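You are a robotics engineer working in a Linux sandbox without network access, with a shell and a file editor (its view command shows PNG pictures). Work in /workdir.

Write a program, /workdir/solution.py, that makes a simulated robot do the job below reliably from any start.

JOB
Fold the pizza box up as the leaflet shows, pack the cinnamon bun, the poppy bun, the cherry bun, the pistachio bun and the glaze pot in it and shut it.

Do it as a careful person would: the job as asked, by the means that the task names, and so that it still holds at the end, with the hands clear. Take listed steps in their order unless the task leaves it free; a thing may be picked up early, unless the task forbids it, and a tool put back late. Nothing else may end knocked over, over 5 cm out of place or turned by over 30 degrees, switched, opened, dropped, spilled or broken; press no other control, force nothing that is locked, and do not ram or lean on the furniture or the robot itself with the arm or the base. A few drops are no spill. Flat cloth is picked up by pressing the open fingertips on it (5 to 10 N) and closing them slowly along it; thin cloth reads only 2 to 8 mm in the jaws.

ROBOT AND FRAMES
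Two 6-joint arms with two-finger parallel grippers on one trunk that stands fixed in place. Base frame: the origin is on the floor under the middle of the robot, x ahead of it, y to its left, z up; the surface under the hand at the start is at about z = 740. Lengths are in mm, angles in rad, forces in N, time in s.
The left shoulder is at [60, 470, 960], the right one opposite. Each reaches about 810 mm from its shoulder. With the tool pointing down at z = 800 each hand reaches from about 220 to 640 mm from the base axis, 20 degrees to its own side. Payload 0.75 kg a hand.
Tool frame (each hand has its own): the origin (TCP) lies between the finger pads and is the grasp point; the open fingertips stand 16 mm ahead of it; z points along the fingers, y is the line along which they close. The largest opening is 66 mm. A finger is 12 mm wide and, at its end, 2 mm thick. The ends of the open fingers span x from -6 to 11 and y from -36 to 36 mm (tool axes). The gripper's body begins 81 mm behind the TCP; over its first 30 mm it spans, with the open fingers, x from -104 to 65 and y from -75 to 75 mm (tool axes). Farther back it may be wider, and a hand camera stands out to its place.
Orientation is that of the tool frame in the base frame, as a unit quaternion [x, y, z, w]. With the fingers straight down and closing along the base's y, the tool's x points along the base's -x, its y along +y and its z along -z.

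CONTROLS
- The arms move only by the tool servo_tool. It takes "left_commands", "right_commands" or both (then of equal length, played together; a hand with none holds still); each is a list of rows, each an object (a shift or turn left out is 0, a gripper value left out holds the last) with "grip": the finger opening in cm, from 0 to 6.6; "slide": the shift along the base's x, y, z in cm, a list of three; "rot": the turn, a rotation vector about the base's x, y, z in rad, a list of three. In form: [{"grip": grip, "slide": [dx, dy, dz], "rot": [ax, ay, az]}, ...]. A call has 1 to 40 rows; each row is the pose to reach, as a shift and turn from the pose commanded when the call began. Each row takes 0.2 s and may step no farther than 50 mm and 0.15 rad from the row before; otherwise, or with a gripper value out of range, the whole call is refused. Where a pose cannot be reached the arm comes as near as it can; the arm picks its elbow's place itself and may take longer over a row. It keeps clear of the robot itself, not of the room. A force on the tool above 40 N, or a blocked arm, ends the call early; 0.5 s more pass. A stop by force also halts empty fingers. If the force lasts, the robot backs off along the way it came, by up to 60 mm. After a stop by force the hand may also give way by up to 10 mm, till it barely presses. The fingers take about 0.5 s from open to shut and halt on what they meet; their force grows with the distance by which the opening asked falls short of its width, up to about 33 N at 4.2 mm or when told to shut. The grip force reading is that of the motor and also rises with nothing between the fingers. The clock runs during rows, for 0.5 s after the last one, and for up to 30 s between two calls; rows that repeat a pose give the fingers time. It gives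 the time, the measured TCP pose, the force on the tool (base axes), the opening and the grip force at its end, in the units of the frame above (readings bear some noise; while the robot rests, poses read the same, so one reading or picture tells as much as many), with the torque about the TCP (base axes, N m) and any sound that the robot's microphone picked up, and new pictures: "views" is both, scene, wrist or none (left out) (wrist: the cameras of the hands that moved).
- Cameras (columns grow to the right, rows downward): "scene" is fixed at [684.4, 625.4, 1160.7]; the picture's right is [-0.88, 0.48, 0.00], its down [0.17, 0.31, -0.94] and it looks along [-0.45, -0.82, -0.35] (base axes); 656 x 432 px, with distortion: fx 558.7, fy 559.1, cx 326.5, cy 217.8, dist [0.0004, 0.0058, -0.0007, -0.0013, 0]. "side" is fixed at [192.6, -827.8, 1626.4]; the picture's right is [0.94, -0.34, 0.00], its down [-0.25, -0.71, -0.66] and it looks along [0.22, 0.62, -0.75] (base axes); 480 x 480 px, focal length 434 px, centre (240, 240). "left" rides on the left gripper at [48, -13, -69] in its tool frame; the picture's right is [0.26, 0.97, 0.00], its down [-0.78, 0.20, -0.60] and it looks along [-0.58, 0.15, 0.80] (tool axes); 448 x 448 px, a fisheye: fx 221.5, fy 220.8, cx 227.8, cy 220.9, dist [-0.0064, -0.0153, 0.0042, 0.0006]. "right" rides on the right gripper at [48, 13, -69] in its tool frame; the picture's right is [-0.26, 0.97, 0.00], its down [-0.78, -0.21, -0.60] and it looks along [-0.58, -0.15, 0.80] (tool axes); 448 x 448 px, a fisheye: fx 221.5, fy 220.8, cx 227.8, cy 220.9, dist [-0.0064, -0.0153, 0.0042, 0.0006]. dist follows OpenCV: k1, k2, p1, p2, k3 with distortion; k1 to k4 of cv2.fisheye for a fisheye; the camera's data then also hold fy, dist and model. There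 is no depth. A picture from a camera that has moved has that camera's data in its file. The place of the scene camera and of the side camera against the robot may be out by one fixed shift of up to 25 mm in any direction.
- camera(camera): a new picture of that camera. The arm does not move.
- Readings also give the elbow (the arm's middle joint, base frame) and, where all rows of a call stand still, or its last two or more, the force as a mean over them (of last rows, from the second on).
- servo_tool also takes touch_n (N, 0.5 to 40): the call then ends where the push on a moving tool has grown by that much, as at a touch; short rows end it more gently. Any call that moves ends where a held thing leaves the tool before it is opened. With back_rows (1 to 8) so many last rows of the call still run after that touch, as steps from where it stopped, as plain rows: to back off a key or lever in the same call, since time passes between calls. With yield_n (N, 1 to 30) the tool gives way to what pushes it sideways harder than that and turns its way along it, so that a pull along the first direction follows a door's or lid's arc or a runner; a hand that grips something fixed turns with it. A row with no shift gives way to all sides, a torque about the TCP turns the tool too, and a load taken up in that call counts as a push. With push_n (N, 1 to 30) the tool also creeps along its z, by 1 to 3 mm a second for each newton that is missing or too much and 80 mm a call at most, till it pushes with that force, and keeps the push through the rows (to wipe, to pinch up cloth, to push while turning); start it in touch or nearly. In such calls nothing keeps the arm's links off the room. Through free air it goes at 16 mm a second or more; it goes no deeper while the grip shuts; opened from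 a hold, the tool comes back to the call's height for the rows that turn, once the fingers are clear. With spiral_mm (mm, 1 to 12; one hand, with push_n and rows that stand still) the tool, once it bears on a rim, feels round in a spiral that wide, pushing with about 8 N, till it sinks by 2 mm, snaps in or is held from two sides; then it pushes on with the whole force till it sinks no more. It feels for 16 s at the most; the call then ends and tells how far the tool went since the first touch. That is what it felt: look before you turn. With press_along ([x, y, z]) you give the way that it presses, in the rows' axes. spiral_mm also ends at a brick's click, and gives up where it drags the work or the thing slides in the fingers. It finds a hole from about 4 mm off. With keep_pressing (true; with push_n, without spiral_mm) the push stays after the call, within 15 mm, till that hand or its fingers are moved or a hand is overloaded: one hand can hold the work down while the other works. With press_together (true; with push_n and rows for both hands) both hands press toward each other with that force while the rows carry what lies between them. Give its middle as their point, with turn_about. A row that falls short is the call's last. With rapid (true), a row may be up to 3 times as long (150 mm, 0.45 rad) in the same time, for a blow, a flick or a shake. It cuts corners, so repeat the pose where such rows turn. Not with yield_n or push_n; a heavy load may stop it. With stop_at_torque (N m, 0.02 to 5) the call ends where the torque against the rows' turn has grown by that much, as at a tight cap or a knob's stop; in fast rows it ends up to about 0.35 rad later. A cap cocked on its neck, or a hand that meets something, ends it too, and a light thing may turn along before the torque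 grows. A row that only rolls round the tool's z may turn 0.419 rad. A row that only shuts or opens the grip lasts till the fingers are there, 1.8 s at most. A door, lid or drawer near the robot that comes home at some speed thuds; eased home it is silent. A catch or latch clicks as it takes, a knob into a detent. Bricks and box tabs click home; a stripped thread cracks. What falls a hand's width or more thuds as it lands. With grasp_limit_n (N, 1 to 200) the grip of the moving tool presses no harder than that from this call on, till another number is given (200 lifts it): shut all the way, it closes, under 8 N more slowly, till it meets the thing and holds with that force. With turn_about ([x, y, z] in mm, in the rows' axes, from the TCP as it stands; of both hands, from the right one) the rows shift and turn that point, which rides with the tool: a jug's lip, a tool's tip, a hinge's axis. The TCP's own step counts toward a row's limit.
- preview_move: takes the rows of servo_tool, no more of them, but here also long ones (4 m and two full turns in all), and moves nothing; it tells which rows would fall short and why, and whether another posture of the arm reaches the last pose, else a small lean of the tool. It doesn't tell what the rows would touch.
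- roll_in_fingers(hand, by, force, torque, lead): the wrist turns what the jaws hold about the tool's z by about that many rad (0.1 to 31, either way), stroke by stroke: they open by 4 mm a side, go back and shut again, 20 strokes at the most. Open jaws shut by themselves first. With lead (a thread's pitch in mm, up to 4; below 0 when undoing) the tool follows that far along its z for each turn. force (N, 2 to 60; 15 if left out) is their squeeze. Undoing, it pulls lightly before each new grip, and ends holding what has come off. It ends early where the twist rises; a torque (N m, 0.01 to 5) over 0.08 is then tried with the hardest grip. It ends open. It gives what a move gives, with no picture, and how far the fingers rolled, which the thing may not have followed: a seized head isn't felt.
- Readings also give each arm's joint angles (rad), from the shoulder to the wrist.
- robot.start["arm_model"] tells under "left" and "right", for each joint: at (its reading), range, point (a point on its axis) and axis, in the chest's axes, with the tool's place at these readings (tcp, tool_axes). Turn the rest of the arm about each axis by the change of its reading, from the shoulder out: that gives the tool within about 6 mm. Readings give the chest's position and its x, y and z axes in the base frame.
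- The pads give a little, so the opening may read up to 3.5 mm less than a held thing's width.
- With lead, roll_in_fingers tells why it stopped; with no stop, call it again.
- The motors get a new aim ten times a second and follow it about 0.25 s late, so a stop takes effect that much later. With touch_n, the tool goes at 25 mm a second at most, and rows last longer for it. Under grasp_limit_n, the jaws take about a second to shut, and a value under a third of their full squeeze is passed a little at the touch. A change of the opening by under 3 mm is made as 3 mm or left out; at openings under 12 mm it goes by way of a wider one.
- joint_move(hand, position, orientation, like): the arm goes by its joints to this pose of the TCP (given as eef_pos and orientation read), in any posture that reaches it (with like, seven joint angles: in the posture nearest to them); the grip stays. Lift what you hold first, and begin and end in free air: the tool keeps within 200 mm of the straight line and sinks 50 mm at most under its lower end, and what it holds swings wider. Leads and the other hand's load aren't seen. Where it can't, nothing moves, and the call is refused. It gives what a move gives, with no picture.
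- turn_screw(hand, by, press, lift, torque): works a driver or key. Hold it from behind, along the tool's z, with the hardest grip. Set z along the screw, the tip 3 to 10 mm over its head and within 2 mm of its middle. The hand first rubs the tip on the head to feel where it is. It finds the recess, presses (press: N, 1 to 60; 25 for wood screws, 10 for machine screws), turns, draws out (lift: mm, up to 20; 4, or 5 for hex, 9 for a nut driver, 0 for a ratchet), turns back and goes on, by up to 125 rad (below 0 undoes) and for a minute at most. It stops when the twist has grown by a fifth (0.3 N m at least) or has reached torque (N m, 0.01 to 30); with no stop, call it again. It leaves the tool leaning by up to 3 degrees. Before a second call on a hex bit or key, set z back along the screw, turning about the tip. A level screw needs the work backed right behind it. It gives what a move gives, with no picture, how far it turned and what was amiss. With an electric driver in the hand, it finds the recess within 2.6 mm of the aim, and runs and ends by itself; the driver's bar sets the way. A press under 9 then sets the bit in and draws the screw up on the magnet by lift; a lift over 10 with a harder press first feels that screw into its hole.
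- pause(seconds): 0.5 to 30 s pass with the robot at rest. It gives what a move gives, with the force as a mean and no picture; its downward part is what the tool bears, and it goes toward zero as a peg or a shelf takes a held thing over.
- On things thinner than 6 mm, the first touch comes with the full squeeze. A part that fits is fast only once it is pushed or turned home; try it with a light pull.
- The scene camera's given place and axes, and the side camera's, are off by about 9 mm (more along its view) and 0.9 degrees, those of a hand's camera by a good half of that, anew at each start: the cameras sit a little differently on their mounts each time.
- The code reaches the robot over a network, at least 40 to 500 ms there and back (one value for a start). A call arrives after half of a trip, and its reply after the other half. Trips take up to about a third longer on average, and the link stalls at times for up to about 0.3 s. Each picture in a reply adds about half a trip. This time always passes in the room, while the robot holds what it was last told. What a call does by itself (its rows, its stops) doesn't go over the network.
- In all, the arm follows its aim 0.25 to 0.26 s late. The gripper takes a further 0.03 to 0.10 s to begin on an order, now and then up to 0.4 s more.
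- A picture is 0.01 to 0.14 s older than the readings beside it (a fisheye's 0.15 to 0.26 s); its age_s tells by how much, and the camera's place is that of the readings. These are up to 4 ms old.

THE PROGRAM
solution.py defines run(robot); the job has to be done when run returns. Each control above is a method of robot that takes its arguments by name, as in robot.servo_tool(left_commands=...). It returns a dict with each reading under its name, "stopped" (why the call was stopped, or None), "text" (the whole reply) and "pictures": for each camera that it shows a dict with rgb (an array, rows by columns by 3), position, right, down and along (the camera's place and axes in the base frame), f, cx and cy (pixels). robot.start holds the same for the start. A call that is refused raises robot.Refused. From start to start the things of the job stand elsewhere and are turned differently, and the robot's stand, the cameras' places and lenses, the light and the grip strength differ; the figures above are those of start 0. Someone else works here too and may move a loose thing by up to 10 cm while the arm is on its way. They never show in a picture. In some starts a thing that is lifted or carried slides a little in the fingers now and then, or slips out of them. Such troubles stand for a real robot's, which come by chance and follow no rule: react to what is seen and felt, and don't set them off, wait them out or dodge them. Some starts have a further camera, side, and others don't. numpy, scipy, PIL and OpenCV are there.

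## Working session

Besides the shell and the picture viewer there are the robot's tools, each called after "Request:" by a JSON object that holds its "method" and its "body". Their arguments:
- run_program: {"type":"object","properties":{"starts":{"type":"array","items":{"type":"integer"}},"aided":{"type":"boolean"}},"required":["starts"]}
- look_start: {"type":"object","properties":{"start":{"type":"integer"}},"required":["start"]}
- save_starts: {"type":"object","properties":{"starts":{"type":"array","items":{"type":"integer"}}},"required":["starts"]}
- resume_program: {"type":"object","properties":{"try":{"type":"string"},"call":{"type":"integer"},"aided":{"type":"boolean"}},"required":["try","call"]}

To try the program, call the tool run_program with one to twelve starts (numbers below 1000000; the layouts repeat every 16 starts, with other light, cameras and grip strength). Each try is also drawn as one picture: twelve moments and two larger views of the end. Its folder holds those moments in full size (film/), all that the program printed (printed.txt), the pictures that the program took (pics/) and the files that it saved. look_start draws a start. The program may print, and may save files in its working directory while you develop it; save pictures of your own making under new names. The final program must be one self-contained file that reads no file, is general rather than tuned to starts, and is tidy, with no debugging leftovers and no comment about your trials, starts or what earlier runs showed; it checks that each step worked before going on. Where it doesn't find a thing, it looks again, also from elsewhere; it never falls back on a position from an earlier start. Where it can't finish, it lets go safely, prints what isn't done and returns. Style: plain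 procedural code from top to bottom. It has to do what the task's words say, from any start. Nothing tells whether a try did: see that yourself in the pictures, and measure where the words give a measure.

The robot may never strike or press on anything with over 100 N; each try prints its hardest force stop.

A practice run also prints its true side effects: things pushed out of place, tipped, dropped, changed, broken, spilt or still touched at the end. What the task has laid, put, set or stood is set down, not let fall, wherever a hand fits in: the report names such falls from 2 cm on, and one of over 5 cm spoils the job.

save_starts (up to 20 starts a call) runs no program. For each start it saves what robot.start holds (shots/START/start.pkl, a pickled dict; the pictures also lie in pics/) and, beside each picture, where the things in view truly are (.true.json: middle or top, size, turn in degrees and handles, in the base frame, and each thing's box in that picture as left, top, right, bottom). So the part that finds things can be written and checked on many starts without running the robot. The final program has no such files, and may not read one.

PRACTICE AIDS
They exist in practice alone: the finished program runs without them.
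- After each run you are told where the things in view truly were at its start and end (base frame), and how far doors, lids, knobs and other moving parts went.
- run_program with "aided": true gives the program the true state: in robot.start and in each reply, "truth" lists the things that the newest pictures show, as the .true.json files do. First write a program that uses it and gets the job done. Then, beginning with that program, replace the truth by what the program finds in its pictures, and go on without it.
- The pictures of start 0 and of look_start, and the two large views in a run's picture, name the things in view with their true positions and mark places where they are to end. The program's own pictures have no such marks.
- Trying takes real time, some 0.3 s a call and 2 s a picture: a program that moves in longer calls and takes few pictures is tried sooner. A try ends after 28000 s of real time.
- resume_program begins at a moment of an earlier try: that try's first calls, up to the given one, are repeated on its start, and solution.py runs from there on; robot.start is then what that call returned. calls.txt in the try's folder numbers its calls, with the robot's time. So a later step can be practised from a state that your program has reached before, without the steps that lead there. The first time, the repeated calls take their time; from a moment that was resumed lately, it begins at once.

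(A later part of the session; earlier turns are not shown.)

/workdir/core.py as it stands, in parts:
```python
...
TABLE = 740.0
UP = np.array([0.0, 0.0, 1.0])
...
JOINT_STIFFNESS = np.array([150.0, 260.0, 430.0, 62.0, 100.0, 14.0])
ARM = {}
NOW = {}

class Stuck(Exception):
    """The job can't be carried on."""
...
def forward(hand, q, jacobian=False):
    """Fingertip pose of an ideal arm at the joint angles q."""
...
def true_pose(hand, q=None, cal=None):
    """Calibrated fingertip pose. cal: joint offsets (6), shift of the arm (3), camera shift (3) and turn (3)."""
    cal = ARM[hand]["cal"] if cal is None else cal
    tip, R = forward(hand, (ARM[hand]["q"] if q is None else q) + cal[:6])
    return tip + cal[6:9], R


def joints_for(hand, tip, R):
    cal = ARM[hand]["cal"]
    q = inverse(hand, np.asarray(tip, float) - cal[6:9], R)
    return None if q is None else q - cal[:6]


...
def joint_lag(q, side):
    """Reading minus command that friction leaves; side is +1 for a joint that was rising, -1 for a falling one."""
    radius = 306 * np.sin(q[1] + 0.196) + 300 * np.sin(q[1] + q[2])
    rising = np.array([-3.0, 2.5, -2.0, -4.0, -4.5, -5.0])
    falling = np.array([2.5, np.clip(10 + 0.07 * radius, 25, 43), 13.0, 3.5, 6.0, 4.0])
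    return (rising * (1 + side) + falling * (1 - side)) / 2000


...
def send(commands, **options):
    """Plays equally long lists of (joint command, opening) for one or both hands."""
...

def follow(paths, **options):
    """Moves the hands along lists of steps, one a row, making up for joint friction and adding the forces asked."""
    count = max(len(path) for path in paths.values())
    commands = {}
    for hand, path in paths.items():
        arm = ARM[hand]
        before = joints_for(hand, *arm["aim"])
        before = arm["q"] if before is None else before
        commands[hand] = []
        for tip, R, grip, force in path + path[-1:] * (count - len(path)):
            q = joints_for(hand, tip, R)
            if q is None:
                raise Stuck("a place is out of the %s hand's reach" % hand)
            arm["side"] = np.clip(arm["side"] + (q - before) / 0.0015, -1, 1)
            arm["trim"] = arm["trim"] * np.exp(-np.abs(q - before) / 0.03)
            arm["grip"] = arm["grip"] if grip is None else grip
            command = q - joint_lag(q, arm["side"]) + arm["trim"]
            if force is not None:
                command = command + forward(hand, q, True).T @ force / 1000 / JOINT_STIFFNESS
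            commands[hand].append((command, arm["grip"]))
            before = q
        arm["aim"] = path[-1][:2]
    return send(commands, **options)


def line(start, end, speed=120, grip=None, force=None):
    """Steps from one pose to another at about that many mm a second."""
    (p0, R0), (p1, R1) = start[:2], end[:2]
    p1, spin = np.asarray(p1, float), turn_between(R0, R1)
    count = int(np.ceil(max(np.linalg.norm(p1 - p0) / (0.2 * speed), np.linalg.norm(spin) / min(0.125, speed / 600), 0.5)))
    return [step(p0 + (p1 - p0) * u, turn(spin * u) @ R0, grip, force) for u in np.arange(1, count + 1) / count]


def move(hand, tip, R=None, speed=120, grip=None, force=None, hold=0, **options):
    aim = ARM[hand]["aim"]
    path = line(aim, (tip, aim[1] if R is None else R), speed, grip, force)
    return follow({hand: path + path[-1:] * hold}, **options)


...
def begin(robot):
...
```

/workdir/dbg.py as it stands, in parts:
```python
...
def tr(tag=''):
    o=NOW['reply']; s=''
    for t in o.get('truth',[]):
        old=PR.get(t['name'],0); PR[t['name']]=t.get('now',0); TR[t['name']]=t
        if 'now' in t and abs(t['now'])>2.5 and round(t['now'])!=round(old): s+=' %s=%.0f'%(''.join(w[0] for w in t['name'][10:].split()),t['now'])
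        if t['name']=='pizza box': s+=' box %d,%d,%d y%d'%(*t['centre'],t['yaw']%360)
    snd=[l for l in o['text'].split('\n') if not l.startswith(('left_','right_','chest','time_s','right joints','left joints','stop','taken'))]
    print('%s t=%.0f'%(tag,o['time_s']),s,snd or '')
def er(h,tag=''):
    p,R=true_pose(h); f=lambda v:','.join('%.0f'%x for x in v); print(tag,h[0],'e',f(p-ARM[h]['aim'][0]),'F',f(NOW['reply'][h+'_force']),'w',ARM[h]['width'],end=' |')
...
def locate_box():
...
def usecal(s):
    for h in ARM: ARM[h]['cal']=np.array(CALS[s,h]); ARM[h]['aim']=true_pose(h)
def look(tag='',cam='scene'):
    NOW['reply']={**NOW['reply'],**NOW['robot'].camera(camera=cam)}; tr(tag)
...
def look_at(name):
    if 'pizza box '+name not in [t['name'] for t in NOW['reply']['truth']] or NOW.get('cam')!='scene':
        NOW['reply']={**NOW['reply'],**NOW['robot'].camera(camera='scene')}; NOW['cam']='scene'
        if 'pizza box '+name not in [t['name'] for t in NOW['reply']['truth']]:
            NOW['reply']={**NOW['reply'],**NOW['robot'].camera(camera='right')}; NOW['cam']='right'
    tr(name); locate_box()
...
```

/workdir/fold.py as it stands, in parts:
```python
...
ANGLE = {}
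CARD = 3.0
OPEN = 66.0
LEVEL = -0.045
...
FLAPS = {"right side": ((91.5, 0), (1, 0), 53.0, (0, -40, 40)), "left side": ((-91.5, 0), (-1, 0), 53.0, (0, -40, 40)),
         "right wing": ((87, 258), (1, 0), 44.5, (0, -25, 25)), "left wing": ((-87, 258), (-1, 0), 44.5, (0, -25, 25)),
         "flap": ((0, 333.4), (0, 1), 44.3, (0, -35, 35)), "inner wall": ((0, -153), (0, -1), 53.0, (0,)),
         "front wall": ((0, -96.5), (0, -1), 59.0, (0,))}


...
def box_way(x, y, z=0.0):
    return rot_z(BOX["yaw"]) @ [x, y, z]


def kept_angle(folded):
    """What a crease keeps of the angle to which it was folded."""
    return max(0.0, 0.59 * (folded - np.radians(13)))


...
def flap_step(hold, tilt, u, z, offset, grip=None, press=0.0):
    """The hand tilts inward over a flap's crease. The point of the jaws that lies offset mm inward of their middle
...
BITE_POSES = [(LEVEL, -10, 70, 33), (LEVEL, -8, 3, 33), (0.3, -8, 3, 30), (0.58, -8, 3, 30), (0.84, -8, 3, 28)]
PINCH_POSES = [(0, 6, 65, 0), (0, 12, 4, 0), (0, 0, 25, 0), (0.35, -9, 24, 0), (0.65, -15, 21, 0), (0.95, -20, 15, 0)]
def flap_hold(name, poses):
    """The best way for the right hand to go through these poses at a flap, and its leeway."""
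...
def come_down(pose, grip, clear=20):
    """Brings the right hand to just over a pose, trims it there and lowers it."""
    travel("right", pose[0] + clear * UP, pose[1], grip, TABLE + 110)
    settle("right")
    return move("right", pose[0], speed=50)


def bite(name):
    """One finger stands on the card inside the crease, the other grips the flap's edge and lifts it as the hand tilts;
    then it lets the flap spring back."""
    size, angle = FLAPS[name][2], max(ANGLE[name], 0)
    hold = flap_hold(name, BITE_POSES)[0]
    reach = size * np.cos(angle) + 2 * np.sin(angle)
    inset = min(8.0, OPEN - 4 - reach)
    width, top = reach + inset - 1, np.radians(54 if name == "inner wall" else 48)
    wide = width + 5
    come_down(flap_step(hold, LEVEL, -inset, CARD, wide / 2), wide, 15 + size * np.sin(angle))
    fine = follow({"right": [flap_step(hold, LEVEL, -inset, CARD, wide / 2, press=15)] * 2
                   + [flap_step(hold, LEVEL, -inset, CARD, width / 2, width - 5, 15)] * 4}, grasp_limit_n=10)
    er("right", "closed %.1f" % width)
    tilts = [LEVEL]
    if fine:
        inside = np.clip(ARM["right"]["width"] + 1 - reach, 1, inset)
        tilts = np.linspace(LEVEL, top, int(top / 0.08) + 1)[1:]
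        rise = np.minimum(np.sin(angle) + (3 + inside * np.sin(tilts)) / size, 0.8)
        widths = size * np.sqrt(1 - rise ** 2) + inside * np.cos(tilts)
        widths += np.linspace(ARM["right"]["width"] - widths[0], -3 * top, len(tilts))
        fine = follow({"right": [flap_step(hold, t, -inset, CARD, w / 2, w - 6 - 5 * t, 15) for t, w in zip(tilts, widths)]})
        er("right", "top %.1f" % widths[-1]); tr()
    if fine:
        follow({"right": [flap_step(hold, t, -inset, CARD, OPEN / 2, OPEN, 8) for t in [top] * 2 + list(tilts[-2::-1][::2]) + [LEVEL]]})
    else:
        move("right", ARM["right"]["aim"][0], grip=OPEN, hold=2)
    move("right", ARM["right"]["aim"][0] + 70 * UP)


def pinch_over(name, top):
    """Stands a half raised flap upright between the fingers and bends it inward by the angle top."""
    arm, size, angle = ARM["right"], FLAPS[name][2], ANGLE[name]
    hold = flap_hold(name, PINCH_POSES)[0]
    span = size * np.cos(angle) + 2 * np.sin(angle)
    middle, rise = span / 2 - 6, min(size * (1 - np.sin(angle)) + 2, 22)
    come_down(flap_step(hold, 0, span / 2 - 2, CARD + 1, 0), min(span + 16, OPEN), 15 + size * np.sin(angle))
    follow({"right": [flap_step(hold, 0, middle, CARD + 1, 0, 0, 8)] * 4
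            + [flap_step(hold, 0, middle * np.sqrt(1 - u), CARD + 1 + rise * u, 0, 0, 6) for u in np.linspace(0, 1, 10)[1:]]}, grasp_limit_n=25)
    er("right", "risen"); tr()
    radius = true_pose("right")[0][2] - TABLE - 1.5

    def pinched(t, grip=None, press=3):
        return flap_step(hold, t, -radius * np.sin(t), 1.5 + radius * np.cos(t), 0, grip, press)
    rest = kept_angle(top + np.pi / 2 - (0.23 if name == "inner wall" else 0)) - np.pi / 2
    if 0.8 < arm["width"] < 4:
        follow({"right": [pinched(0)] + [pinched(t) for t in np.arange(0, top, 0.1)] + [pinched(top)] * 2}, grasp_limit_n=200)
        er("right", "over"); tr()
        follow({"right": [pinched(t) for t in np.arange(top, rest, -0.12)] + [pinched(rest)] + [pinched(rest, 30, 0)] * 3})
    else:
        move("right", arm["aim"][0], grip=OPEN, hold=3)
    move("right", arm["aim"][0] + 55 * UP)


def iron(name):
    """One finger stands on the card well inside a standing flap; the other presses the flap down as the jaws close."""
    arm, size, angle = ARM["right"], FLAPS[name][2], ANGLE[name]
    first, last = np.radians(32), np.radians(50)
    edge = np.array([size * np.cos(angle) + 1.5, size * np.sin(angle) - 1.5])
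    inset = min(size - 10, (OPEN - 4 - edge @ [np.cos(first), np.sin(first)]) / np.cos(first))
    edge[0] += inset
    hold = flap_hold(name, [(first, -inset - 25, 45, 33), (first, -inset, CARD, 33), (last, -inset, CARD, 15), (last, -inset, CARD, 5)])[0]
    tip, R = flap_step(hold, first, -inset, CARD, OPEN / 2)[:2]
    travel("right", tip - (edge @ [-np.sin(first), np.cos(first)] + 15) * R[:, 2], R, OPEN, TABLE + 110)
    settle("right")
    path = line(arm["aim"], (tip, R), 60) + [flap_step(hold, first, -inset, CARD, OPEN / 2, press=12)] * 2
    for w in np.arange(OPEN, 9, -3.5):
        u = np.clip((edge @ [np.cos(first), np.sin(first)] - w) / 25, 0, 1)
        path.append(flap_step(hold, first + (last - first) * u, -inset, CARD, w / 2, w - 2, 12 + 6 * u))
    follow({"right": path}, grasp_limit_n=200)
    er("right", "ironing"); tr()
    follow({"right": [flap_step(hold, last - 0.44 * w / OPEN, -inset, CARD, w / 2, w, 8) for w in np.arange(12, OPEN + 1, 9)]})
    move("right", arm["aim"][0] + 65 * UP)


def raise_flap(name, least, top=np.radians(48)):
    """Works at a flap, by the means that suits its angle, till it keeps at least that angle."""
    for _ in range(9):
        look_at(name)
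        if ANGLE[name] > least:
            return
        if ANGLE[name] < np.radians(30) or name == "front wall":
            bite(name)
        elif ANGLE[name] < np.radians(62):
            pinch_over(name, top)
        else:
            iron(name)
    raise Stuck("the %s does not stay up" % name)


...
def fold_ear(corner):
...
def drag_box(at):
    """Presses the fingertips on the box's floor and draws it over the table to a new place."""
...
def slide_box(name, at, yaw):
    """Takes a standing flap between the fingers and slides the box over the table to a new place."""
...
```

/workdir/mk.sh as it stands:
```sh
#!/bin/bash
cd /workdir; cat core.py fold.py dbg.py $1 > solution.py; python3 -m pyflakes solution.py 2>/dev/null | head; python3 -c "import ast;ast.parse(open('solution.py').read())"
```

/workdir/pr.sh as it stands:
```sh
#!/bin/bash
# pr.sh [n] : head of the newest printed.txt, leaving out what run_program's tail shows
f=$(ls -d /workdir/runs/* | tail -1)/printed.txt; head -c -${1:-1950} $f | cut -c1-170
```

Request:
{"method": "run_program", "body": {"starts": [0], "aided": true}}

```text
start 0: the program crashed; ended at 159 s after 89 calls; force stops 0; side effects: none; picture: runs/021_start0/film.png
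truly, at the start (base frame, mm): pizza box middle [431.0, -176.0, 741.0], turned -175.0 degrees; cinnamon bun middle [328.0, 72.0, 762.0]; pizza box inside top [431.0, -178.0, 743.0], turned -175.0 degrees; poppy bun middle [294.0, 155.0, 762.0]; cherry bun middle [412.0, 106.0, 762.0]; pistachio bun middle [377.0, 189.0, 762.0]; glaze pot middle [495.0, 140.0, 764.0], turned -68.0 degrees; pizza box right front ear middle [302.0, -65.0, 741.0], turned to -0.0 degrees (shut 90.0, open 0.0); pizza box right side middle [313.0, -187.0, 741.0], turned to 0.0 degrees (shut 90.0, open 0.0); pizza box front wall middle [419.0, -54.0, 741.0], turned to -0.0 degrees (shut 90.0, open 0.0); pizza box wall top middle [416.0, -24.0, 741.0], turned to -0.0 degrees (shut 90.0, open 0.0); pizza box inner wall middle [414.0, 5.0, 741.0], turned to 0.0 degrees (shut 90.0, open 0.0); dark serving board middle [394.0, 148.0, 745.0], turned -68.0 degrees; pizza box right back ear middle [325.0, -309.0, 741.0], turned to 0.0 degrees (shut 90.0, open 0.0); pizza box back wall middle [442.0, -299.0, 741.0], turned to -0.0 degrees (shut 90.0, open 0.0); pizza box left front ear middle [537.0, -43.0, 741.0], turned to -0.0 degrees (shut 90.0, open 0.0)
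truly, at the end (base frame, mm): pizza box middle [414.0, -293.0, 741.0], turned -170.0 degrees; cinnamon bun middle [328.0, 72.0, 762.0]; pizza box inside top [414.0, -295.0, 743.0], turned -170.0 degrees; poppy bun middle [294.0, 155.0, 762.0]; cherry bun middle [412.0, 106.0, 762.0]; pistachio bun middle [377.0, 189.0, 762.0]; glaze pot middle [495.0, 140.0, 764.0], turned -68.0 degrees; pizza box inner wall middle [385.0, -132.0, 770.0], turned to 47.5 degrees (shut 90.0, open 0.0); pizza box wall top middle [387.0, -143.0, 744.0], turned to 23.1 degrees (shut 90.0, open 0.0); pizza box front wall middle [393.0, -172.0, 742.0], turned to 0.7 degrees (shut 90.0, open 0.0); pizza box left front ear middle [509.0, -152.0, 742.0], turned to 0.4 degrees (shut 90.0, open 0.0); pizza box right front ear middle [277.0, -193.0, 742.0], turned to 0.2 degrees (shut 90.0, open 0.0); pizza box left side middle [530.0, -273.0, 742.0], turned to 0.5 degrees (shut 90.0, open 0.0); pizza box right side middle [298.0, -314.0, 742.0], turned to 0.2 degrees (shut 90.0, open 0.0); dark serving board middle [394.0, 148.0, 745.0], turned -68.0 degrees; pizza box back wall middle [436.0, -415.0, 741.0], turned to -0.0 degrees (shut 90.0, open 0.0)
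truly, parts that move: pizza box right front ear turns from 90 (shut) to 0 (open) degrees: -0 at the start, -0 to 0.2 on the way, 0.2 at the end; pizza box right side turns from 90 (shut) to 0 (open) degrees: 0 at the start, 0 to 0.2 on the way, 0.2 at the end; pizza box front wall turns from 90 (shut) to 0 (open) degrees: -0 at the start, -1 to 7 on the way, 0.7 at the end; pizza box wall top turns from 90 (shut) to 0 (open) degrees: -0 at the start, -0 to 48.9 on the way, 23.1 at the end; pizza box inner wall turns from 90 (shut) to 0 (open) degrees: 0 at the start, -1.2 to 89.1 on the way, 47.5 at the end; pizza box right back ear turns from 90 (shut) to 0 (open) degrees: 0 at the start, 0 to 0.1 on the way, 0.1 at the end; pizza box back wall turns from 90 (shut) to 0 (open) degrees: -0 at the start, -0 to 1.1 on the way, -0 at the end; pizza box left front ear turns from 90 (shut) to 0 (open) degrees: -0 at the start, -0 to 0.4 on the way, 0.4 at the end
 t=0  box 431,-176,741 y185 
inner wall t=12  box 416,-252,741 y187 
closed 60.0 r e -1,2,-1 F 9,15,6 w 61.8 |top 54.0 r e -1,-1,-4 F 2,2,15 w 41.2 | t=23  box 416,-254,742 y188 
inner wall t=28  box 417,-255,742 y188 
closed 60.0 r e -1,1,-1 F 9,15,5 w 60.8 |top 53.9 r e -2,0,-3 F 3,5,15 w 44.2 | t=40  box 418,-258,742 y189 
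inner wall t=45  box 418,-261,742 y189 
closed 60.0 r e 1,1,-1 F 10,13,5 w 60.3 |top 54.0 r e 0,-1,-4 F 3,2,16 w 42.8 | t=57  box 417,-264,742 y190 
inner wall t=62  box 418,-265,742 y190 
closed 60.0 r e -0,2,-0 F 4,8,5 w 62.4 |top 53.8 r e -1,0,-3 F 2,4,15 w 44.1 | t=74  box 418,-269,742 y190 
inner wall t=79  box 418,-272,742 y190 
closed 60.0 r e -1,1,-0 F 6,8,6 w 63.8 |top 53.9 r e -1,-1,-4 F 2,1,16 w 43.4 | t=88  box 418,-273,742 y191 
inner wall t=93  box 419,-274,742 y191 
closed 60.0 r e 0,1,-0 F 10,12,6 w 63.1 |top 53.8 r e -1,-0,-4 F 1,3,15 w 44.2 | t=104  box 419,-277,742 y192 wt=3 
inner wall t=109  box 420,-278,742 y192 
closed 60.0 r e -0,2,-1 F 7,12,6 w 63.0 |top 53.6 r e -2,3,0 F 1,6,18 w 52.0 | t=118  box 419,-281,742 y192 iw=41 wt=18 
inner wall t=123  box 417,-285,742 y191 iw=15 wt=5 
closed 57.5 r e -1,1,-0 F 2,4,5 w 54.6 |top 46.8 r e -3,5,1 F -1,6,18 w 42.4 | t=134  box 418,-288,741 y191 iw=67 wt=12 
inner wall t=139  box 420,-293,742 y191 iw=30 wt=4 
risen r e -2,-1,-8 F 8,10,-6 w 1.9 | t=151  box 416,-296,744 y191 iw=63 wt=18 fw=7 
over r e 0,1,1 F -10,-3,13 w 1.8 | t=154  box 421,-305,741 y191 iw=89 wt=49 fw=5 
Traceback (most recent call last):
  File "solution.py", line 548, in run
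    raise_flap('inner wall',np.radians(74),np.radians(55))
    ~~~~~~~~~~^^^^^^^^^^^^^^^^^^^^^^^^^^^^^^^^^^^^^^^^^^^^
  File "solution.py", line 422, in raise_flap
    raise Stuck("the %s does not stay up" % name)
<run_path>.Stuck: the inner wall does not stay up
```

```bash
cd /workdir && ./pr.sh
```

```text
 t=0  box 431,-176,741 y185 
inner wall t=12  box 416,-252,741 y187 
closed 60.0 r e -1,
```

```bash
cd /workdir && python3 - <<'EOF'
s=open('core.py').read()
s=s.replace('''                command = command + forward(hand, q, True).T @ force / 1000 / JOINT_STIFFNESS''','''                command = command + forward(hand, q, True).T @ force / 1000 / JOINT_STIFFNESS * (1 - GEAR_LOSS * arm["side"])''')
s=s.replace('''ARM = {}
''','''GEAR_LOSS = np.array([0.0, 0.35, 0.35, 0.0, 0.0, 0.0])
ARM = {}
''',1)
open('core.py','w').write(s)
s=open('fold.py').read()
i=s.index('def bite(name)'); j=s.index('def pinch_over')
s=s[:i]+'''def bite(name):
    """One finger stands on the card inside the crease, the other grips the flap's edge and lifts it as the hand tilts;
    then it lets the flap spring back."""
    arm, size, angle = ARM["right"], FLAPS[name][2], max(ANGLE[name], 0)
    hold = flap_hold(name, BITE_POSES)[0]
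    reach = size * np.cos(angle) + 2 * np.sin(angle)
    inset = min(9.0, OPEN - 4 - reach)
    width, top = reach + inset - 1, np.radians(54 if name == "inner wall" else 48)
    wide = width + 5

    def standing(tilt, w, grip, press=18):
        return flap_step(hold, tilt, -inset, CARD, w / 2, grip, press)
    come_down(standing(LEVEL, wide, wide), wide, 15 + size * np.sin(angle))
    sweep = np.linspace(LEVEL, 0, 7 if angle < 0.06 else 3)
    fine = follow({"right": [standing(LEVEL, wide, wide)] * 2 + [standing(LEVEL, width, width - 4)] * 2
                   + [standing(t, width, width - (4 if t < -0.025 else 7)) for t in sweep[1:]]}, grasp_limit_n=9)
    er("right", "closed %.1f t%.0f" % (width, 1000 * (true_pose("right")[1][:, 2] @ box_way(*FLAPS[name][1])))); tr()
    tilts = [0]
    if fine:
        inside = np.clip(arm["width"] + 1 - reach, 1, inset)
        tilts = np.linspace(0, top, int(top / 0.08) + 1)[1:]
        rise = np.minimum(np.sin(angle) + (3 + inside * np.sin(tilts)) / size, 0.8)
        widths = size * np.sqrt(1 - rise ** 2) + inside * np.cos(tilts)
        widths += np.linspace(arm["width"] - widths[0], -3 * top, len(tilts))
        fine = follow({"right": [standing(t, w, w - 6 - 5 * t) for t, w in zip(tilts, widths)]})
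        er("right", "top %.1f" % widths[-1]); tr()
    if fine:
        follow({"right": [standing(t, OPEN, OPEN, 10) for t in [top] * 2 + list(tilts[-2::-1][::2]) + [0]]})
    else:
        move("right", arm["aim"][0], grip=OPEN, hold=2)
    move("right", arm["aim"][0] + 70 * UP)


'''+s[j:]
open('fold.py','w').write(s)
EOF
sed -i 's/for _ in range(9):/for _ in range(12):/' fold.py
cat > tmp/r.py <<'EOF'
def run(robot):
    begin(robot); tr(); usecal(0); locate_box()
    drag_box(np.array([415,-270,TABLE]))
    raise_flap('inner wall',np.radians(74),np.radians(55))
    slide_box('inner wall',np.array([415,-270,TABLE]),np.pi)
    raise_flap('right side',np.radians(62))
    raise_flap('left side',np.radians(62))
    for c,n in (((-1,-1),'left front ear'),((1,-1),'right front ear'),((1,1),'right back ear'),((-1,1),'left back ear')):
        look_at(n); fold_ear(c)
    raise_flap('front wall',np.radians(37))
    look('','side')
EOF
./mk.sh tmp/r.py
```

```text
(no output)
```

Request:
{"method": "run_program", "body": {"starts": [0], "aided": true}}

```text
start 0: the program crashed; ended at 492 s after 263 calls; force stops 3, the hardest at 47 N; side effects: none; picture: runs/022_start0/film.png
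truly, at the start (base frame, mm): pizza box middle [431.0, -176.0, 741.0], turned -175.0 degrees; cinnamon bun middle [328.0, 72.0, 762.0]; pizza box inside top [431.0, -178.0, 743.0], turned -175.0 degrees; poppy bun middle [294.0, 155.0, 762.0]; cherry bun middle [412.0, 106.0, 762.0]; pistachio bun middle [377.0, 189.0, 762.0]; glaze pot middle [495.0, 140.0, 764.0], turned -68.0 degrees; pizza box right front ear middle [302.0, -65.0, 741.0], turned to -0.0 degrees (shut 90.0, open 0.0); pizza box right side middle [313.0, -187.0, 741.0], turned to 0.0 degrees (shut 90.0, open 0.0); pizza box front wall middle [419.0, -54.0, 741.0], turned to -0.0 degrees (shut 90.0, open 0.0); pizza box wall top middle [416.0, -24.0, 741.0], turned to -0.0 degrees (shut 90.0, open 0.0); pizza box inner wall middle [414.0, 5.0, 741.0], turned to 0.0 degrees (shut 90.0, open 0.0); dark serving board middle [394.0, 148.0, 745.0], turned -68.0 degrees; pizza box right back ear middle [325.0, -309.0, 741.0], turned to 0.0 degrees (shut 90.0, open 0.0); pizza box back wall middle [442.0, -299.0, 741.0], turned to -0.0 degrees (shut 90.0, open 0.0); pizza box left front ear middle [537.0, -43.0, 741.0], turned to -0.0 degrees (shut 90.0, open 0.0)
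truly, at the end (base frame, mm): pizza box middle [322.0, -453.0, 743.0], turned -156.0 degrees; cinnamon bun middle [328.0, 72.0, 762.0]; pizza box inside top [322.0, -455.0, 745.0], turned -156.0 degrees; poppy bun middle [294.0, 155.0, 762.0]; cherry bun middle [412.0, 106.0, 762.0]; pistachio bun middle [377.0, 189.0, 762.0]; glaze pot middle [495.0, 140.0, 764.0], turned -68.0 degrees; pizza box inner wall middle [248.0, -289.0, 754.0], turned to 16.6 degrees (shut 90.0, open 0.0); pizza box wall top middle [259.0, -313.0, 742.0], turned to 9.3 degrees (shut 90.0, open 0.0); pizza box front wall middle [271.0, -341.0, 742.0], turned to 0.1 degrees (shut 90.0, open 0.0); pizza box left front ear middle [348.0, -324.0, 776.0], turned to 62.0 degrees (shut 90.0, open 0.0); pizza box right front ear middle [209.0, -387.0, 776.0], turned to 64.7 degrees (shut 90.0, open 0.0); pizza box left side middle [414.0, -412.0, 768.0], turned to 69.3 degrees (shut 90.0, open 0.0); pizza box right side middle [229.0, -494.0, 768.0], turned to 69.4 degrees (shut 90.0, open 0.0); pizza box left back ear middle [433.0, -517.0, 779.0], turned to 66.9 degrees (shut 90.0, open 0.0); pizza box back wall middle [372.0, -566.0, 746.0], turned to 2.5 degrees (shut 90.0, open 0.0)
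truly, parts that move: pizza box right front ear turns from 90 (shut) to 0 (open) degrees: -0 at the start, -0 to 129.3 on the way, 64.7 at the end; pizza box right side turns from 90 (shut) to 0 (open) degrees: 0 at the start, 0 to 134.1 on the way, 69.4 at the end; pizza box front wall turns from 90 (shut) to 0 (open) degrees: -0 at the start, -3.3 to 8 on the way, 0.1 at the end; pizza box wall top turns from 90 (shut) to 0 (open) degrees: -0 at the start, -0.2 to 53.6 on the way, 9.3 at the end; pizza box inner wall turns from 90 (shut) to 0 (open) degrees: 0 at the start, -1.5 to 110.5 on the way, 16.6 at the end; pizza box right back ear turns from 90 (shut) to 0 (open) degrees: 0 at the start, -3.7 to 1.4 on the way, 1.3 at the end; pizza box back wall turns from 90 (shut) to 0 (open) degrees: -0 at the start, -3.6 to 3.9 on the way, 2.5 at the end; pizza box left front ear turns from 90 (shut) to 0 (open) degrees: -0 at the start, -1.8 to 124.6 on the way, 62 at the end
 wt=10 
closed 61.0 t7 r e -1,4,-0 F 4,12,10 w 53.1 | t=336  box 319,-333,743 y198 iw=5 
top 57.0 r e -0,-1,-4 F -6,2,12 w 45.6 | t=339  box 319,-337,743 y199 wt=10 iw=20 
front wall t=344  box 318,-340,743 y199 
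closed 61.0 t8 r e 1,5,0 F 4,11,7 w 53.2 | t=352  box 319,-344,743 y199 iw=7 
top 57.0 r e 0,-1,-3 F -7,1,13 w 45.8 | t=355  box 319,-349,743 y199 wt=10 iw=18 
front wall t=359  box 318,-352,743 y199 
closed 61.0 t4 r e 0,5,0 F 4,10,9 w 54.1 | t=368  box 319,-359,743 y200 
top 57.0 r e 0,-1,-3 F -6,2,14 w 46.6 | t=371  box 319,-363,743 y200 wt=10 iw=17 
front wall t=376  box 318,-366,743 y200 
closed 61.0 t6 r e -1,4,-0 F 3,10,9 w 53.5 | t=382  box 320,-370,743 y200 iw=5 
top 57.0 r e -0,-1,-3 F -7,2,11 w 47.2 | t=385  box 321,-375,743 y200 wt=10 iw=17 
front wall t=390  box 319,-378,743 y201 wt=9 
closed 61.0 t5 r e -0,4,-0 F 4,10,10 w 53.9 | t=400  box 321,-383,743 y201 iw=4 
top 57.0 r e 1,-1,-3 F -8,2,12 w 46.5 | t=403  box 322,-388,743 y201 wt=9 iw=17 
front wall t=407  box 320,-391,743 y201 rs=69 
closed 61.0 t3 r e 1,5,-0 F 5,10,8 w 53.9 | t=416  box 321,-397,743 y201 
top 57.0 r e 1,-1,-3 F -7,2,15 w 47.2 | t=419  box 321,-402,743 y202 wt=9 iw=17 
front wall t=424  box 319,-405,743 y202 
closed 61.0 t5 r e 0,3,-0 F 3,8,7 w 53.5 | t=434  box 320,-409,743 y202 iw=6 
top 57.0 r e 0,-1,-3 F -7,3,10 w 45.8 | t=437  box 321,-413,743 y202 wt=9 iw=17 
front wall t=442  box 320,-416,743 y202 
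closed 61.0 t4 r e 2,4,0 F 4,7,9 w 54.0 | t=452  box 321,-422,743 y203 iw=4 
top 57.0 r e 1,-1,-4 F -8,3,13 w 46.0 | t=454  box 321,-425,743 y203 wt=9 iw=17 
front wall t=459  box 319,-428,743 y203 
closed 61.0 t6 r e 2,4,0 F 4,8,6 w 54.1 | t=469  box 321,-434,743 y203 iw=4 
top 57.0 r e 2,-1,-2 F -6,3,12 w 48.1 | t=472  box 321,-439,743 y204 wt=9 iw=17 
front wall t=477  box 319,-442,743 y204 
closed 61.0 t2 r e 0,2,0 F 4,7,6 w 54.9 | t=484  box 322,-448,743 y204 
top 57.0 r e 1,-2,-3 F -7,2,10 w 45.4 | t=487  box 323,-451,743 y204 wt=9 iw=17 
Traceback (most recent call last):
  File "solution.py", line 559, in run
    raise_flap('front wall',np.radians(37))
    ~~~~~~~~~~^^^^^^^^^^^^^^^^^^^^^^^^^^^^^
  File "solution.py", line 427, in raise_flap
    raise Stuck("the %s does not stay up" % name)
<run_path>.Stuck: the front wall does not stay up
```

```bash
cd /workdir && ./pr.sh
```

```text
 t=0  box 431,-176,741 y185 
inner wall t=12  box 415,-256,741 y187 
closed 61.0 t3 r e 1,2,-1 F 9,12,13 w 60.1 | t=23  box 415,-256,741 y187 
top 54.1 r e -1,-0,-4 F 4,6,11 w 42.4 | t=26  box 415,-260,742 y188 wt=6 
inner wall t=31  box 411,-265,742 y187 
closed 61.0 t-2 r e -0,1,-1 F 6,8,14 w 61.6 | t=41  box 411,-265,742 y187 wt=8 
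top 53.5 r e -1,4,1 F 3,6,16 w 52.9 | t=44  box 412,-269,742 y187 iw=27 wt=31 
inner wall t=49  box 411,-272,742 y187 iw=7 wt=10 
closed 59.2 t-4 r e -1,1,-0 F 5,8,13 w 59.2 | t=58  box 411,-270,741 y187 iw=9 wt=11 
top 48.6 r e -1,4,1 F 1,6,16 w 47.9 | t=61  box 411,-275,742 y187 iw=48 wt=30 
inner wall t=66  box 410,-279,742 y187 iw=19 wt=12 
risen r e -3,-3,-10 F 9,11,-5 w 1.9 | t=74  box 407,-284,742 y187 iw=48 wt=31 fw=8 
over r e -0,0,2 F 0,0,13 w 1.8 | t=78  box 409,-289,741 y187 iw=85 wt=54 fw=5 
inner wall t=83  box 404,-279,742 y186 iw=45 wt=26 
ironing r e -2,5,3 F -1,7,18 w 8.8 | t=95  box 405,-279,742 y186 iw=110 wt=46 
inner wall t=99  box 406,-286,742 y186 iw=56 wt=26 
right side t=109  box 413,-272,742 y179 
closed 61.0 t3 r e -2,-1,-0 F -8,-5,13 w 61.0 | t=120  box 412,-272,741 y179 rs=4 
top 55.5 r e -1,-1,1 F -17,-6,24 w 53.7 | t=123  box 414,-271,742 y179 rs=56 
right side t=128  box 416,-272,741 y179 rs=24 
closed 57.2 t4 r e -1,-1,0 F -7,-4,13 w 52.0 | t=135  box 415,-272,741 y179 rs=27 
top 45.4 r e 0,0,1 F -15,-7,23 w 44.1 | t=138  box 418,-271,741 y179 rs=81 wt=25 
SHORT ['stopped in row 1 (right hand): the force on the tool passed its limit at 47 N (the readings are from after the stop); the commanded pose is now the me']
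right side t=140  box 424,-270,819 y179 rs=38 bw=-4 
SHORT ['stopped in row 5 (right hand): the force on the tool passed its limit at 40 N (the readings are from after the stop); the commanded pose is now the me']
risen r e 2,1,-0 F -4,-2,-4 w 0.4 | t=156  box 374,-366,742 y168 rfe=4 iw=54 rs=33 bw=4 
right side t=158  box 374,-366,742 y168 
risen r e -1,-0,-2 F -2,-0,-7 w 1.9 | t=170  box 374,-367,749 y167 rs=85 bw=3 
over r e 2,0,-1 F -9,-1,5 w 1.9 | t=173  box 385,-367,745 y168 rs=134 rbe=-4 wt=24 
right side t=178  box 370,-373,742 y165 rs=70 rfe=3 bw=4 
left side t=178  box 370,-373,742 y165 
closed 61.0 t2 r e 2,-1,-0 F 11,2,12 w 61.2 | t=189  box 370,-373,741 y165 ls=4 
top 55.4 r e -1,2,-2 F 6,3,12 w 45.9 | t=192  box 371,-374,741 y165 ls=6 
left side t=197  box 370,-374,742 y165 
closed 60.9 t-4 r e 2,-1,-1 F 10,1,12 w 60.4 | t=203  box 371,-375,741 y164 ls=9 
top 54.0 r e 2,-1,1 F 6,-1,15 w 49.4 | t=206  box 363,-373,741 y165 ls=53 
left side t=210  box 359,-375,742 y165 ls=22 
closed 58.0 t-3 r e -1,-2,-0 F 6,-0,15 w 56.2 | t=216  box 360,-375,741 y165 ls=25 
top 47.3 r e 2,-1,0 F 5,-1,16 w 44.2 | t=219  box 353,-374,741 y165 ls=73 rs=69 
left side t=224  box 352,-374,742 y165 ls=34 
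risen r e -3,-0,-5 F 10,2,-4 w 1.9 | t=232  box 348,-373,748 y164 ls=84 bw=3 
over r e -1,0,-2 F 2,1,5 w 1.9 | t=235  box 340,-372,745 y164 ls=134 lbe=-4 
left side t=240  box 353,-378,742 y165 ls=71 
left front ear t=240  box 353,-378,742 y165 
ear 0.46 r e -1,4,0 F -5,3,12 w 5.5 | t=252  box 354,-379,741 y166 lfe=125 ls=72 
right front ear t=256  box 355,-383,742 y166 lfe=63 ls=70 bw=4 
ear 0.17 r e 3,3,-0 F 9,7,4 w 5.0 | t=268  box 355,-380,741 y165 rfe=129 rs=71 
right back ear t=271  box 352,-383,741 y166 rfe=66 rs=68 
SHORT ["right hand out of reach, approached as far as the arm can: row 4 (row 4: the arm would meet the robot's body; short by 6.0 mm and 0.0 rad)"]
SHORT ["right hand out of reach, approached as far as the arm can: row 1 (row 1: the arm would meet the robot's body; short by 33.0 mm and 0.0 rad)"]
ear -0.07 r e 0,0,0 F 1,0,6 w 66.0 | t=279  box 352,-383,741 y166 l=-5 ["right hand out of reach, approached as far as the arm can: row 1 (row 1: the arm would meet the r
SHORT ['stopped in row 4 (right hand): the force on the tool passed its limit at 40 N (the readings are from after the stop); the commanded pose is now the me']
left back ear t=282  box 311,-324,742 y199 rs=70 rfe=65 l=-4 
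ear 0.36 r e -0,-2,1 F -4,-5,15 w 4.5 | t=293  box 314,-327,741 y198 lbe=132 lfe=62 l=-3 
front wall t=297  box 316,-322,742 y199 lbe=67 
closed 61.0 t7 r e 1,6,-0 F 6,11,7 w 55.0 | t=308  box 316,-318,743 y198 wt=6 iw=48 ls=69 
top 57.0 r e 1,-0,-3 F -7,2,14 w 46.8 | t=311  box 315,-323,742 y198 wt=15 
front wall t=315  box 316,-324,743 y198 iw=43 wt=14 
closed 61.0 t7 r e -1,6,0 F 3,10,10 w 52.9 | t=322  box 317,-319,743 y198 wt=7 iw=45 
top 57.0 r e -1,-1,-4 F -7,1,12 w 44.9 | t=325  box 318,-325,743 y199 wt=14 
front wall t=329  box 317,-328,743 y198 iw=25 wt=10 
closed 61.0 t7 r e -1,4,-0 F 4,12,10 w 53.1 | t=336  box 319,-333,743 y198 iw=5 
top 57.0 r e -0,-1,-4 F -6,2,12 w 45.6 | t=339  box 319,-337,743 y199 wt=10 iw=20 
front wall t=344  box 318,-340,743 y199 
closed 61.0 t8 r e 1,5,0 F 4,11,7 w 53.2 | t=352  box 319,-344,743 y199 iw=7 
top 57.0 r e 0,-1,-3 F -7,1,13 w 45.8 | t=355  box 319,-349,743 y199 wt=10 iw=18 
front wall t=359  box 318,-352,743 y199 
closed 61.0 t4 r e 0,5,0 F 4,10,9 w 54.1 | t=368  box 319,-359,743 y200 
top 57.0 r e 0,-1,-3 F -6,2,14 w 46.6 | t=371  box 319,-363,743
```

```bash
cd /workdir
python3 - <<'EOF'
s=open('core.py').read()
old=s[s.index('def follow('):s.index('def line(')]
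new='''def follow(paths, **options):
    """Moves the hands along lists of steps, one a row, making up for joint friction and adding the forces asked.
    The fingers answer sooner than the arm, so they get their orders a row later."""
    count = max(len(path) + (path[-1][2] not in (None, path[-2][2] if len(path) > 1 else ARM[hand]["grip"])) for hand, path in paths.items())
    commands = {}
    for hand, path in paths.items():
        arm = ARM[hand]
        before = joints_for(hand, *arm["aim"])
        before = arm["q"] if before is None else before
        commands[hand] = []
        for tip, R, grip, force in path + path[-1:] * (count - len(path)):
            q = joints_for(hand, tip, R)
            if q is None:
                raise Stuck("a place is out of the %s hand's reach" % hand)
            arm["side"] = np.clip(arm["side"] + (q - before) / 0.0015, -1, 1)
            arm["trim"] = arm["trim"] * np.exp(-np.abs(q - before) / 0.03)
            command = q - joint_lag(q, arm["side"]) + arm["trim"]
            if force is not None:
                command = command + forward(hand, q, True).T @ force / 1000 / JOINT_STIFFNESS * (1 - GEAR_LOSS * arm["side"])
            commands[hand].append((command, arm["grip"]))
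            arm["grip"] = arm["grip"] if grip is None else float(np.clip(grip, 0, 66))
            before = q
        arm["aim"] = path[-1][:2]
    return send(commands, **options)


'''
s=s.replace(old,new)
open('core.py','w').write(s)
s=open('fold.py').read()
i=s.index('def bite(name)'); j=s.index('def iron(')
s=s[:i]+'''def tilt_at(name):
    along = true_pose("right")[1][:, 2]
    return np.arctan2(along @ box_way(*FLAPS[name][1]), -along[2])


def bite(name):
    """One finger stands on the card inside the crease, the other grips the flap's edge and lifts it as the hand tilts;
    then it lets the flap spring back."""
    arm, size, angle = ARM["right"], FLAPS[name][2], max(ANGLE[name], 0)
    hold = flap_hold(name, BITE_POSES)[0]
    reach = size * np.cos(angle) + 2 * np.sin(angle)
    inset = min(9.0, OPEN - 4 - reach)
    width, top = reach + inset - 1, np.radians(54 if name == "inner wall" else 48)
    wide = width + 5

    def standing(tilt, w, grip, press=18):
        return flap_step(hold, tilt, -inset, CARD, w / 2, grip, press)
    come_down(standing(LEVEL, wide, wide), wide, 15 + size * np.sin(angle))
    sweep = np.linspace(LEVEL, 0, 7 if angle < 0.06 else 3)
    if follow({"right": [standing(LEVEL, wide, wide)] + [standing(LEVEL, width, width - 4)] * 3
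               + [standing(t, width, width - (4 if t < -0.03 else 7)) for t in sweep[1:]]}, grasp_limit_n=9):
        er("right", "closed %.1f" % width); tr()
        inside = np.clip(arm["width"] + 1 - reach, 1, inset)
        tilts = np.linspace(0, top, int(top / 0.08) + 1)[1:]
        rise = np.minimum(np.sin(angle) + (3 + inside * np.sin(tilts)) / size, 0.8)
        widths = size * np.sqrt(1 - rise ** 2) + inside * np.cos(tilts)
        widths += np.linspace(arm["width"] - widths[0], -3 * top, len(tilts))
        follow({"right": [standing(t, w, w - 7 - 5 * t, 18 - 5 * t) for t, w in zip(tilts, widths)]})
        er("right", "top %.1f" % widths[-1]); tr()
    tilt = tilt_at(name)
    follow({"right": [standing(tilt, w, w, 6) for w in np.linspace(arm["width"], OPEN, 5)] + [standing(tilt, OPEN, OPEN, 6)]
            + [standing(t, OPEN, OPEN, 6) for t in np.linspace(tilt, 0, 8)]})
    move("right", arm["aim"][0] + 70 * UP, grip=OPEN)


def pinch_over(name, top):
    """Stands a half raised flap upright between the fingers and bends it inward by the angle top."""
    arm, size, angle = ARM["right"], FLAPS[name][2], ANGLE[name]
    hold = flap_hold(name, PINCH_POSES)[0]
    span = size * np.cos(angle) + 2 * np.sin(angle)
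    middle, rise = span / 2 - 6, size * (0.87 - np.sin(angle)) + 4
    come_down(flap_step(hold, 0, span / 2 - 2, CARD + 1, 0), min(span + 16, OPEN), 15 + size * np.sin(angle))
    follow({"right": [flap_step(hold, 0, middle, CARD + 1, 0, 0, 8)] * 4
            + [flap_step(hold, 0, middle * np.sqrt(1 - u), CARD + 1 + rise * u, 0, 0, 5) for u in np.linspace(0, 1, 10)[1:]]
            + [flap_step(hold, 0, 0, rise, 0, 0, 5)] * 2}, grasp_limit_n=25)
    er("right", "risen %.0f" % rise); tr()
    radius = true_pose("right")[0][2] - TABLE - 1.5

    def pinched(t, grip=None, press=5):
        return flap_step(hold, t, -radius * np.sin(t), 1.5 + radius * np.cos(t), 0, grip, press)
    rest = kept_angle(top + np.pi / 2 - (0.23 if name == "inner wall" else 0)) - np.pi / 2
    if 0.8 < arm["width"] < 4:
        follow({"right": [pinched(0)] + [pinched(t) for t in np.arange(0, top, 0.1)] + [pinched(top)] * 2}, grasp_limit_n=200)
        er("right", "over"); tr()
        follow({"right": [pinched(t, press=2) for t in np.arange(tilt_at(name), rest, -0.12)] + [pinched(rest, press=0)]})
    move("right", arm["aim"][0], grip=30 if arm["width"] < 4 else OPEN, hold=3)
    move("right", arm["aim"][0] - 60 * arm["aim"][1][:, 2])


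'''+s[j:]
s=s.replace(''' or name == "front wall":''',':')
s=s.replace(''',
         "front wall": ((0, -96.5), (0, -1), 59.0, (0,))}''','}')
open('fold.py','w').write(s)
EOF
cat > tmp/r.py <<'EOF'
def run(robot):
    begin(robot); tr(); usecal(0); locate_box()
    drag_box(np.array([415,-280,TABLE]))
    raise_flap('inner wall',np.radians(74),np.radians(55))
    slide_box('inner wall',np.array([415,-270,TABLE]),np.pi)
    raise_flap('right side',np.radians(62))
    raise_flap('left side',np.radians(62))
    for c,n in (((-1,-1),'left front ear'),((1,-1),'right front ear'),((1,1),'right back ear'),((-1,1),'left back ear')):
        look_at(n); fold_ear(c)
    raise_flap('flap',np.radians(62))
    raise_flap('right wing',np.radians(86),np.radians(55))
    raise_flap('left wing',np.radians(86),np.radians(55))
    look('','side')
EOF
./mk.sh tmp/r.py
```

```text
(no output)
```

Request:
{"method": "run_program", "body": {"starts": [0], "aided": true}}

```text
start 0: the program crashed; ended at 405 s after 183 calls; force stops 0; side effects: none; picture: runs/023_start0/film.png
truly, at the start (base frame, mm): pizza box middle [431.0, -176.0, 741.0], turned -175.0 degrees; cinnamon bun middle [328.0, 72.0, 762.0]; pizza box inside top [431.0, -178.0, 743.0], turned -175.0 degrees; poppy bun middle [294.0, 155.0, 762.0]; cherry bun middle [412.0, 106.0, 762.0]; pistachio bun middle [377.0, 189.0, 762.0]; glaze pot middle [495.0, 140.0, 764.0], turned -68.0 degrees; pizza box right front ear middle [302.0, -65.0, 741.0], turned to -0.0 degrees (shut 90.0, open 0.0); pizza box right side middle [313.0, -187.0, 741.0], turned to 0.0 degrees (shut 90.0, open 0.0); pizza box front wall middle [419.0, -54.0, 741.0], turned to -0.0 degrees (shut 90.0, open 0.0); pizza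 box wall top middle [416.0, -24.0, 741.0], turned to -0.0 degrees (shut 90.0, open 0.0); pizza box inner wall middle [414.0, 5.0, 741.0], turned to 0.0 degrees (shut 90.0, open 0.0); dark serving board middle [394.0, 148.0, 745.0], turned -68.0 degrees; pizza box right back ear middle [325.0, -309.0, 741.0], turned to 0.0 degrees (shut 90.0, open 0.0); pizza box back wall middle [442.0, -299.0, 741.0], turned to -0.0 degrees (shut 90.0, open 0.0); pizza box left front ear middle [537.0, -43.0, 741.0], turned to -0.0 degrees (shut 90.0, open 0.0)
truly, at the end (base frame, mm): pizza box middle [412.0, -282.0, 742.0], turned 177.0 degrees; cinnamon bun middle [328.0, 72.0, 762.0]; pizza box inside top [412.0, -284.0, 743.0], turned 177.0 degrees; poppy bun middle [294.0, 155.0, 762.0]; cherry bun middle [412.0, 106.0, 762.0]; pistachio bun middle [377.0, 189.0, 762.0]; glaze pot middle [495.0, 140.0, 764.0], turned -68.0 degrees; pizza box left back ear middle [483.0, -390.0, 776.0], turned to 68.2 degrees (shut 90.0, open 0.0); pizza box back wall middle [407.0, -406.0, 742.0], turned to -0.0 degrees (shut 90.0, open 0.0); pizza box left side middle [514.0, -287.0, 766.0], turned to 68.2 degrees (shut 90.0, open 0.0); pizza box right back ear middle [330.0, -384.0, 776.0], turned to 65.5 degrees (shut 90.0, open 0.0); pizza box left lid wing middle [509.0, -532.0, 742.0], turned to 1.0 degrees (shut 90.0, open 0.0); pizza box lid middle [401.0, -523.0, 741.0], turned to 0.0 degrees (shut 90.0, open 0.0); pizza box right side middle [311.0, -278.0, 766.0], turned to 67.6 degrees (shut 90.0, open 0.0); pizza box left front ear middle [494.0, -181.0, 776.0], turned to 65.2 degrees (shut 90.0, open 0.0); pizza box right lid wing middle [293.0, -522.0, 742.0], turned to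 0.5 degrees (shut 90.0, open 0.0)
truly, parts that move: pizza box right front ear turns from 90 (shut) to 0 (open) degrees: -0 at the start, -1.1 to 128.9 on the way, 67 at the end; pizza box right side turns from 90 (shut) to 0 (open) degrees: 0 at the start, 0 to 130.4 on the way, 67.6 at the end; pizza box front wall turns from 90 (shut) to 0 (open) degrees: -0 at the start, -0.2 to 6.1 on the way, 0.1 at the end; pizza box wall top turns from 90 (shut) to 0 (open) degrees: -0 at the start, -0 to 36.8 on the way, 16.3 at the end; pizza box inner wall turns from 90 (shut) to 0 (open) degrees: 0 at the start, -1.5 to 130.5 on the way, 66.4 at the end; pizza box right back ear turns from 90 (shut) to 0 (open) degrees: 0 at the start, 0 to 129.5 on the way, 65.5 at the end; pizza box back wall turns from 90 (shut) to 0 (open) degrees: -0 at the start, -0.6 to 1.2 on the way, -0 at the end; pizza box left front ear turns from 90 (shut) to 0 (open) degrees: -0 at the start, -1.3 to 125.3 on the way, 65.2 at the end
 49.4 | t=212  box 423,-273,741 y179 rs=55 
right side t=217  box 424,-273,741 y179 rs=28 
closed 55.7 r e 1,-1,-0 F -4,-3,10 w 50.2 | t=224  box 424,-273,741 y179 rs=32 
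top 43.1 r e 1,1,-1 F -12,-5,16 w 36.9 | t=227  box 425,-273,741 y179 rs=93 
right side t=232  box 428,-274,741 y179 rs=46 
risen 12 r e -1,0,-2 F -7,-3,5 w 1.9 | t=245  box 427,-275,746 y177 rs=87 
over r e 3,1,-2 F -9,-2,6 w 1.9 | t=248  box 437,-274,742 y178 rs=130 
right side t=254  box 426,-275,741 y178 rs=68 
left side t=254  box 426,-275,741 y178 
closed 61.0 r e 1,1,-0 F 13,4,14 w 61.0 | t=272  box 426,-275,741 y177 ls=4 
top 55.4 r e -1,1,-3 F 4,2,11 w 44.2 | t=276  box 427,-276,741 y177 ls=6 
left side t=281  box 425,-277,741 y177 
closed 60.9 r e 1,-1,-0 F 12,3,14 w 59.5 | t=290  box 425,-277,741 y177 ls=10 
top 53.5 r e 2,-1,1 F 5,0,13 w 49.0 | t=298  box 417,-277,741 y177 ls=53 
left side t=303  box 416,-278,741 y177 ls=27 
closed 56.1 r e -2,-0,-1 F 9,3,15 w 53.5 | t=310  box 417,-278,741 y177 ls=31 
top 44.0 r e 1,-1,0 F 4,-0,14 w 41.2 | t=313  box 409,-279,741 y177 ls=79 
left side t=318  box 408,-279,741 y177 ls=39 
risen 17 r e -5,-1,-11 F 7,3,1 w 1.9 | t=330  box 402,-278,743 y176 ls=87 rs=67 
over r e -0,1,-0 F 2,1,10 w 1.9 | t=334  box 405,-279,741 y176 ls=132 
left side t=340  box 408,-281,742 y177 ls=69 
left front ear t=340  box 408,-281,742 y177 
SHORT ['stopped in row 20 (right hand): the held thing left the tool; the commanded pose is now the measured one']
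ear 0.35 r e 0,0,0 F -6,-3,-1 w 5.2 | t=355  box 411,-282,741 y178 lfe=125 ls=71 iw=66 
right front ear t=358  box 413,-285,741 y178 lfe=66 ls=68 
ear 0.35 r e 0,2,-0 F 5,4,6 w 5.1 | t=370  box 411,-285,741 y176 rfe=129 rs=69 
right back ear t=374  box 411,-287,741 y177 rfe=68 rs=68 
ear 0.26 r e 1,-1,0 F 3,-1,11 w 3.8 | t=385  box 410,-287,743 y178 rbe=130 rfe=67 
left back ear t=389  box 409,-283,741 y178 rbe=66 
ear 0.51 r e -2,-1,-0 F -9,-5,16 w 5.2 | t=400  box 409,-286,741 y177 lbe=131 lfe=65 
flap t=404  box 412,-282,742 y177 lbe=68 
Traceback (most recent call last):
  File "solution.py", line 561, in run
    raise_flap('flap',np.radians(62))
    ~~~~~~~~~~^^^^^^^^^^^^^^^^^^^^^^^
  File "solution.py", line 421, in raise_flap
    if ANGLE[name] > least:
       ~~~~~^^^^^^
KeyError: 'flap'
```

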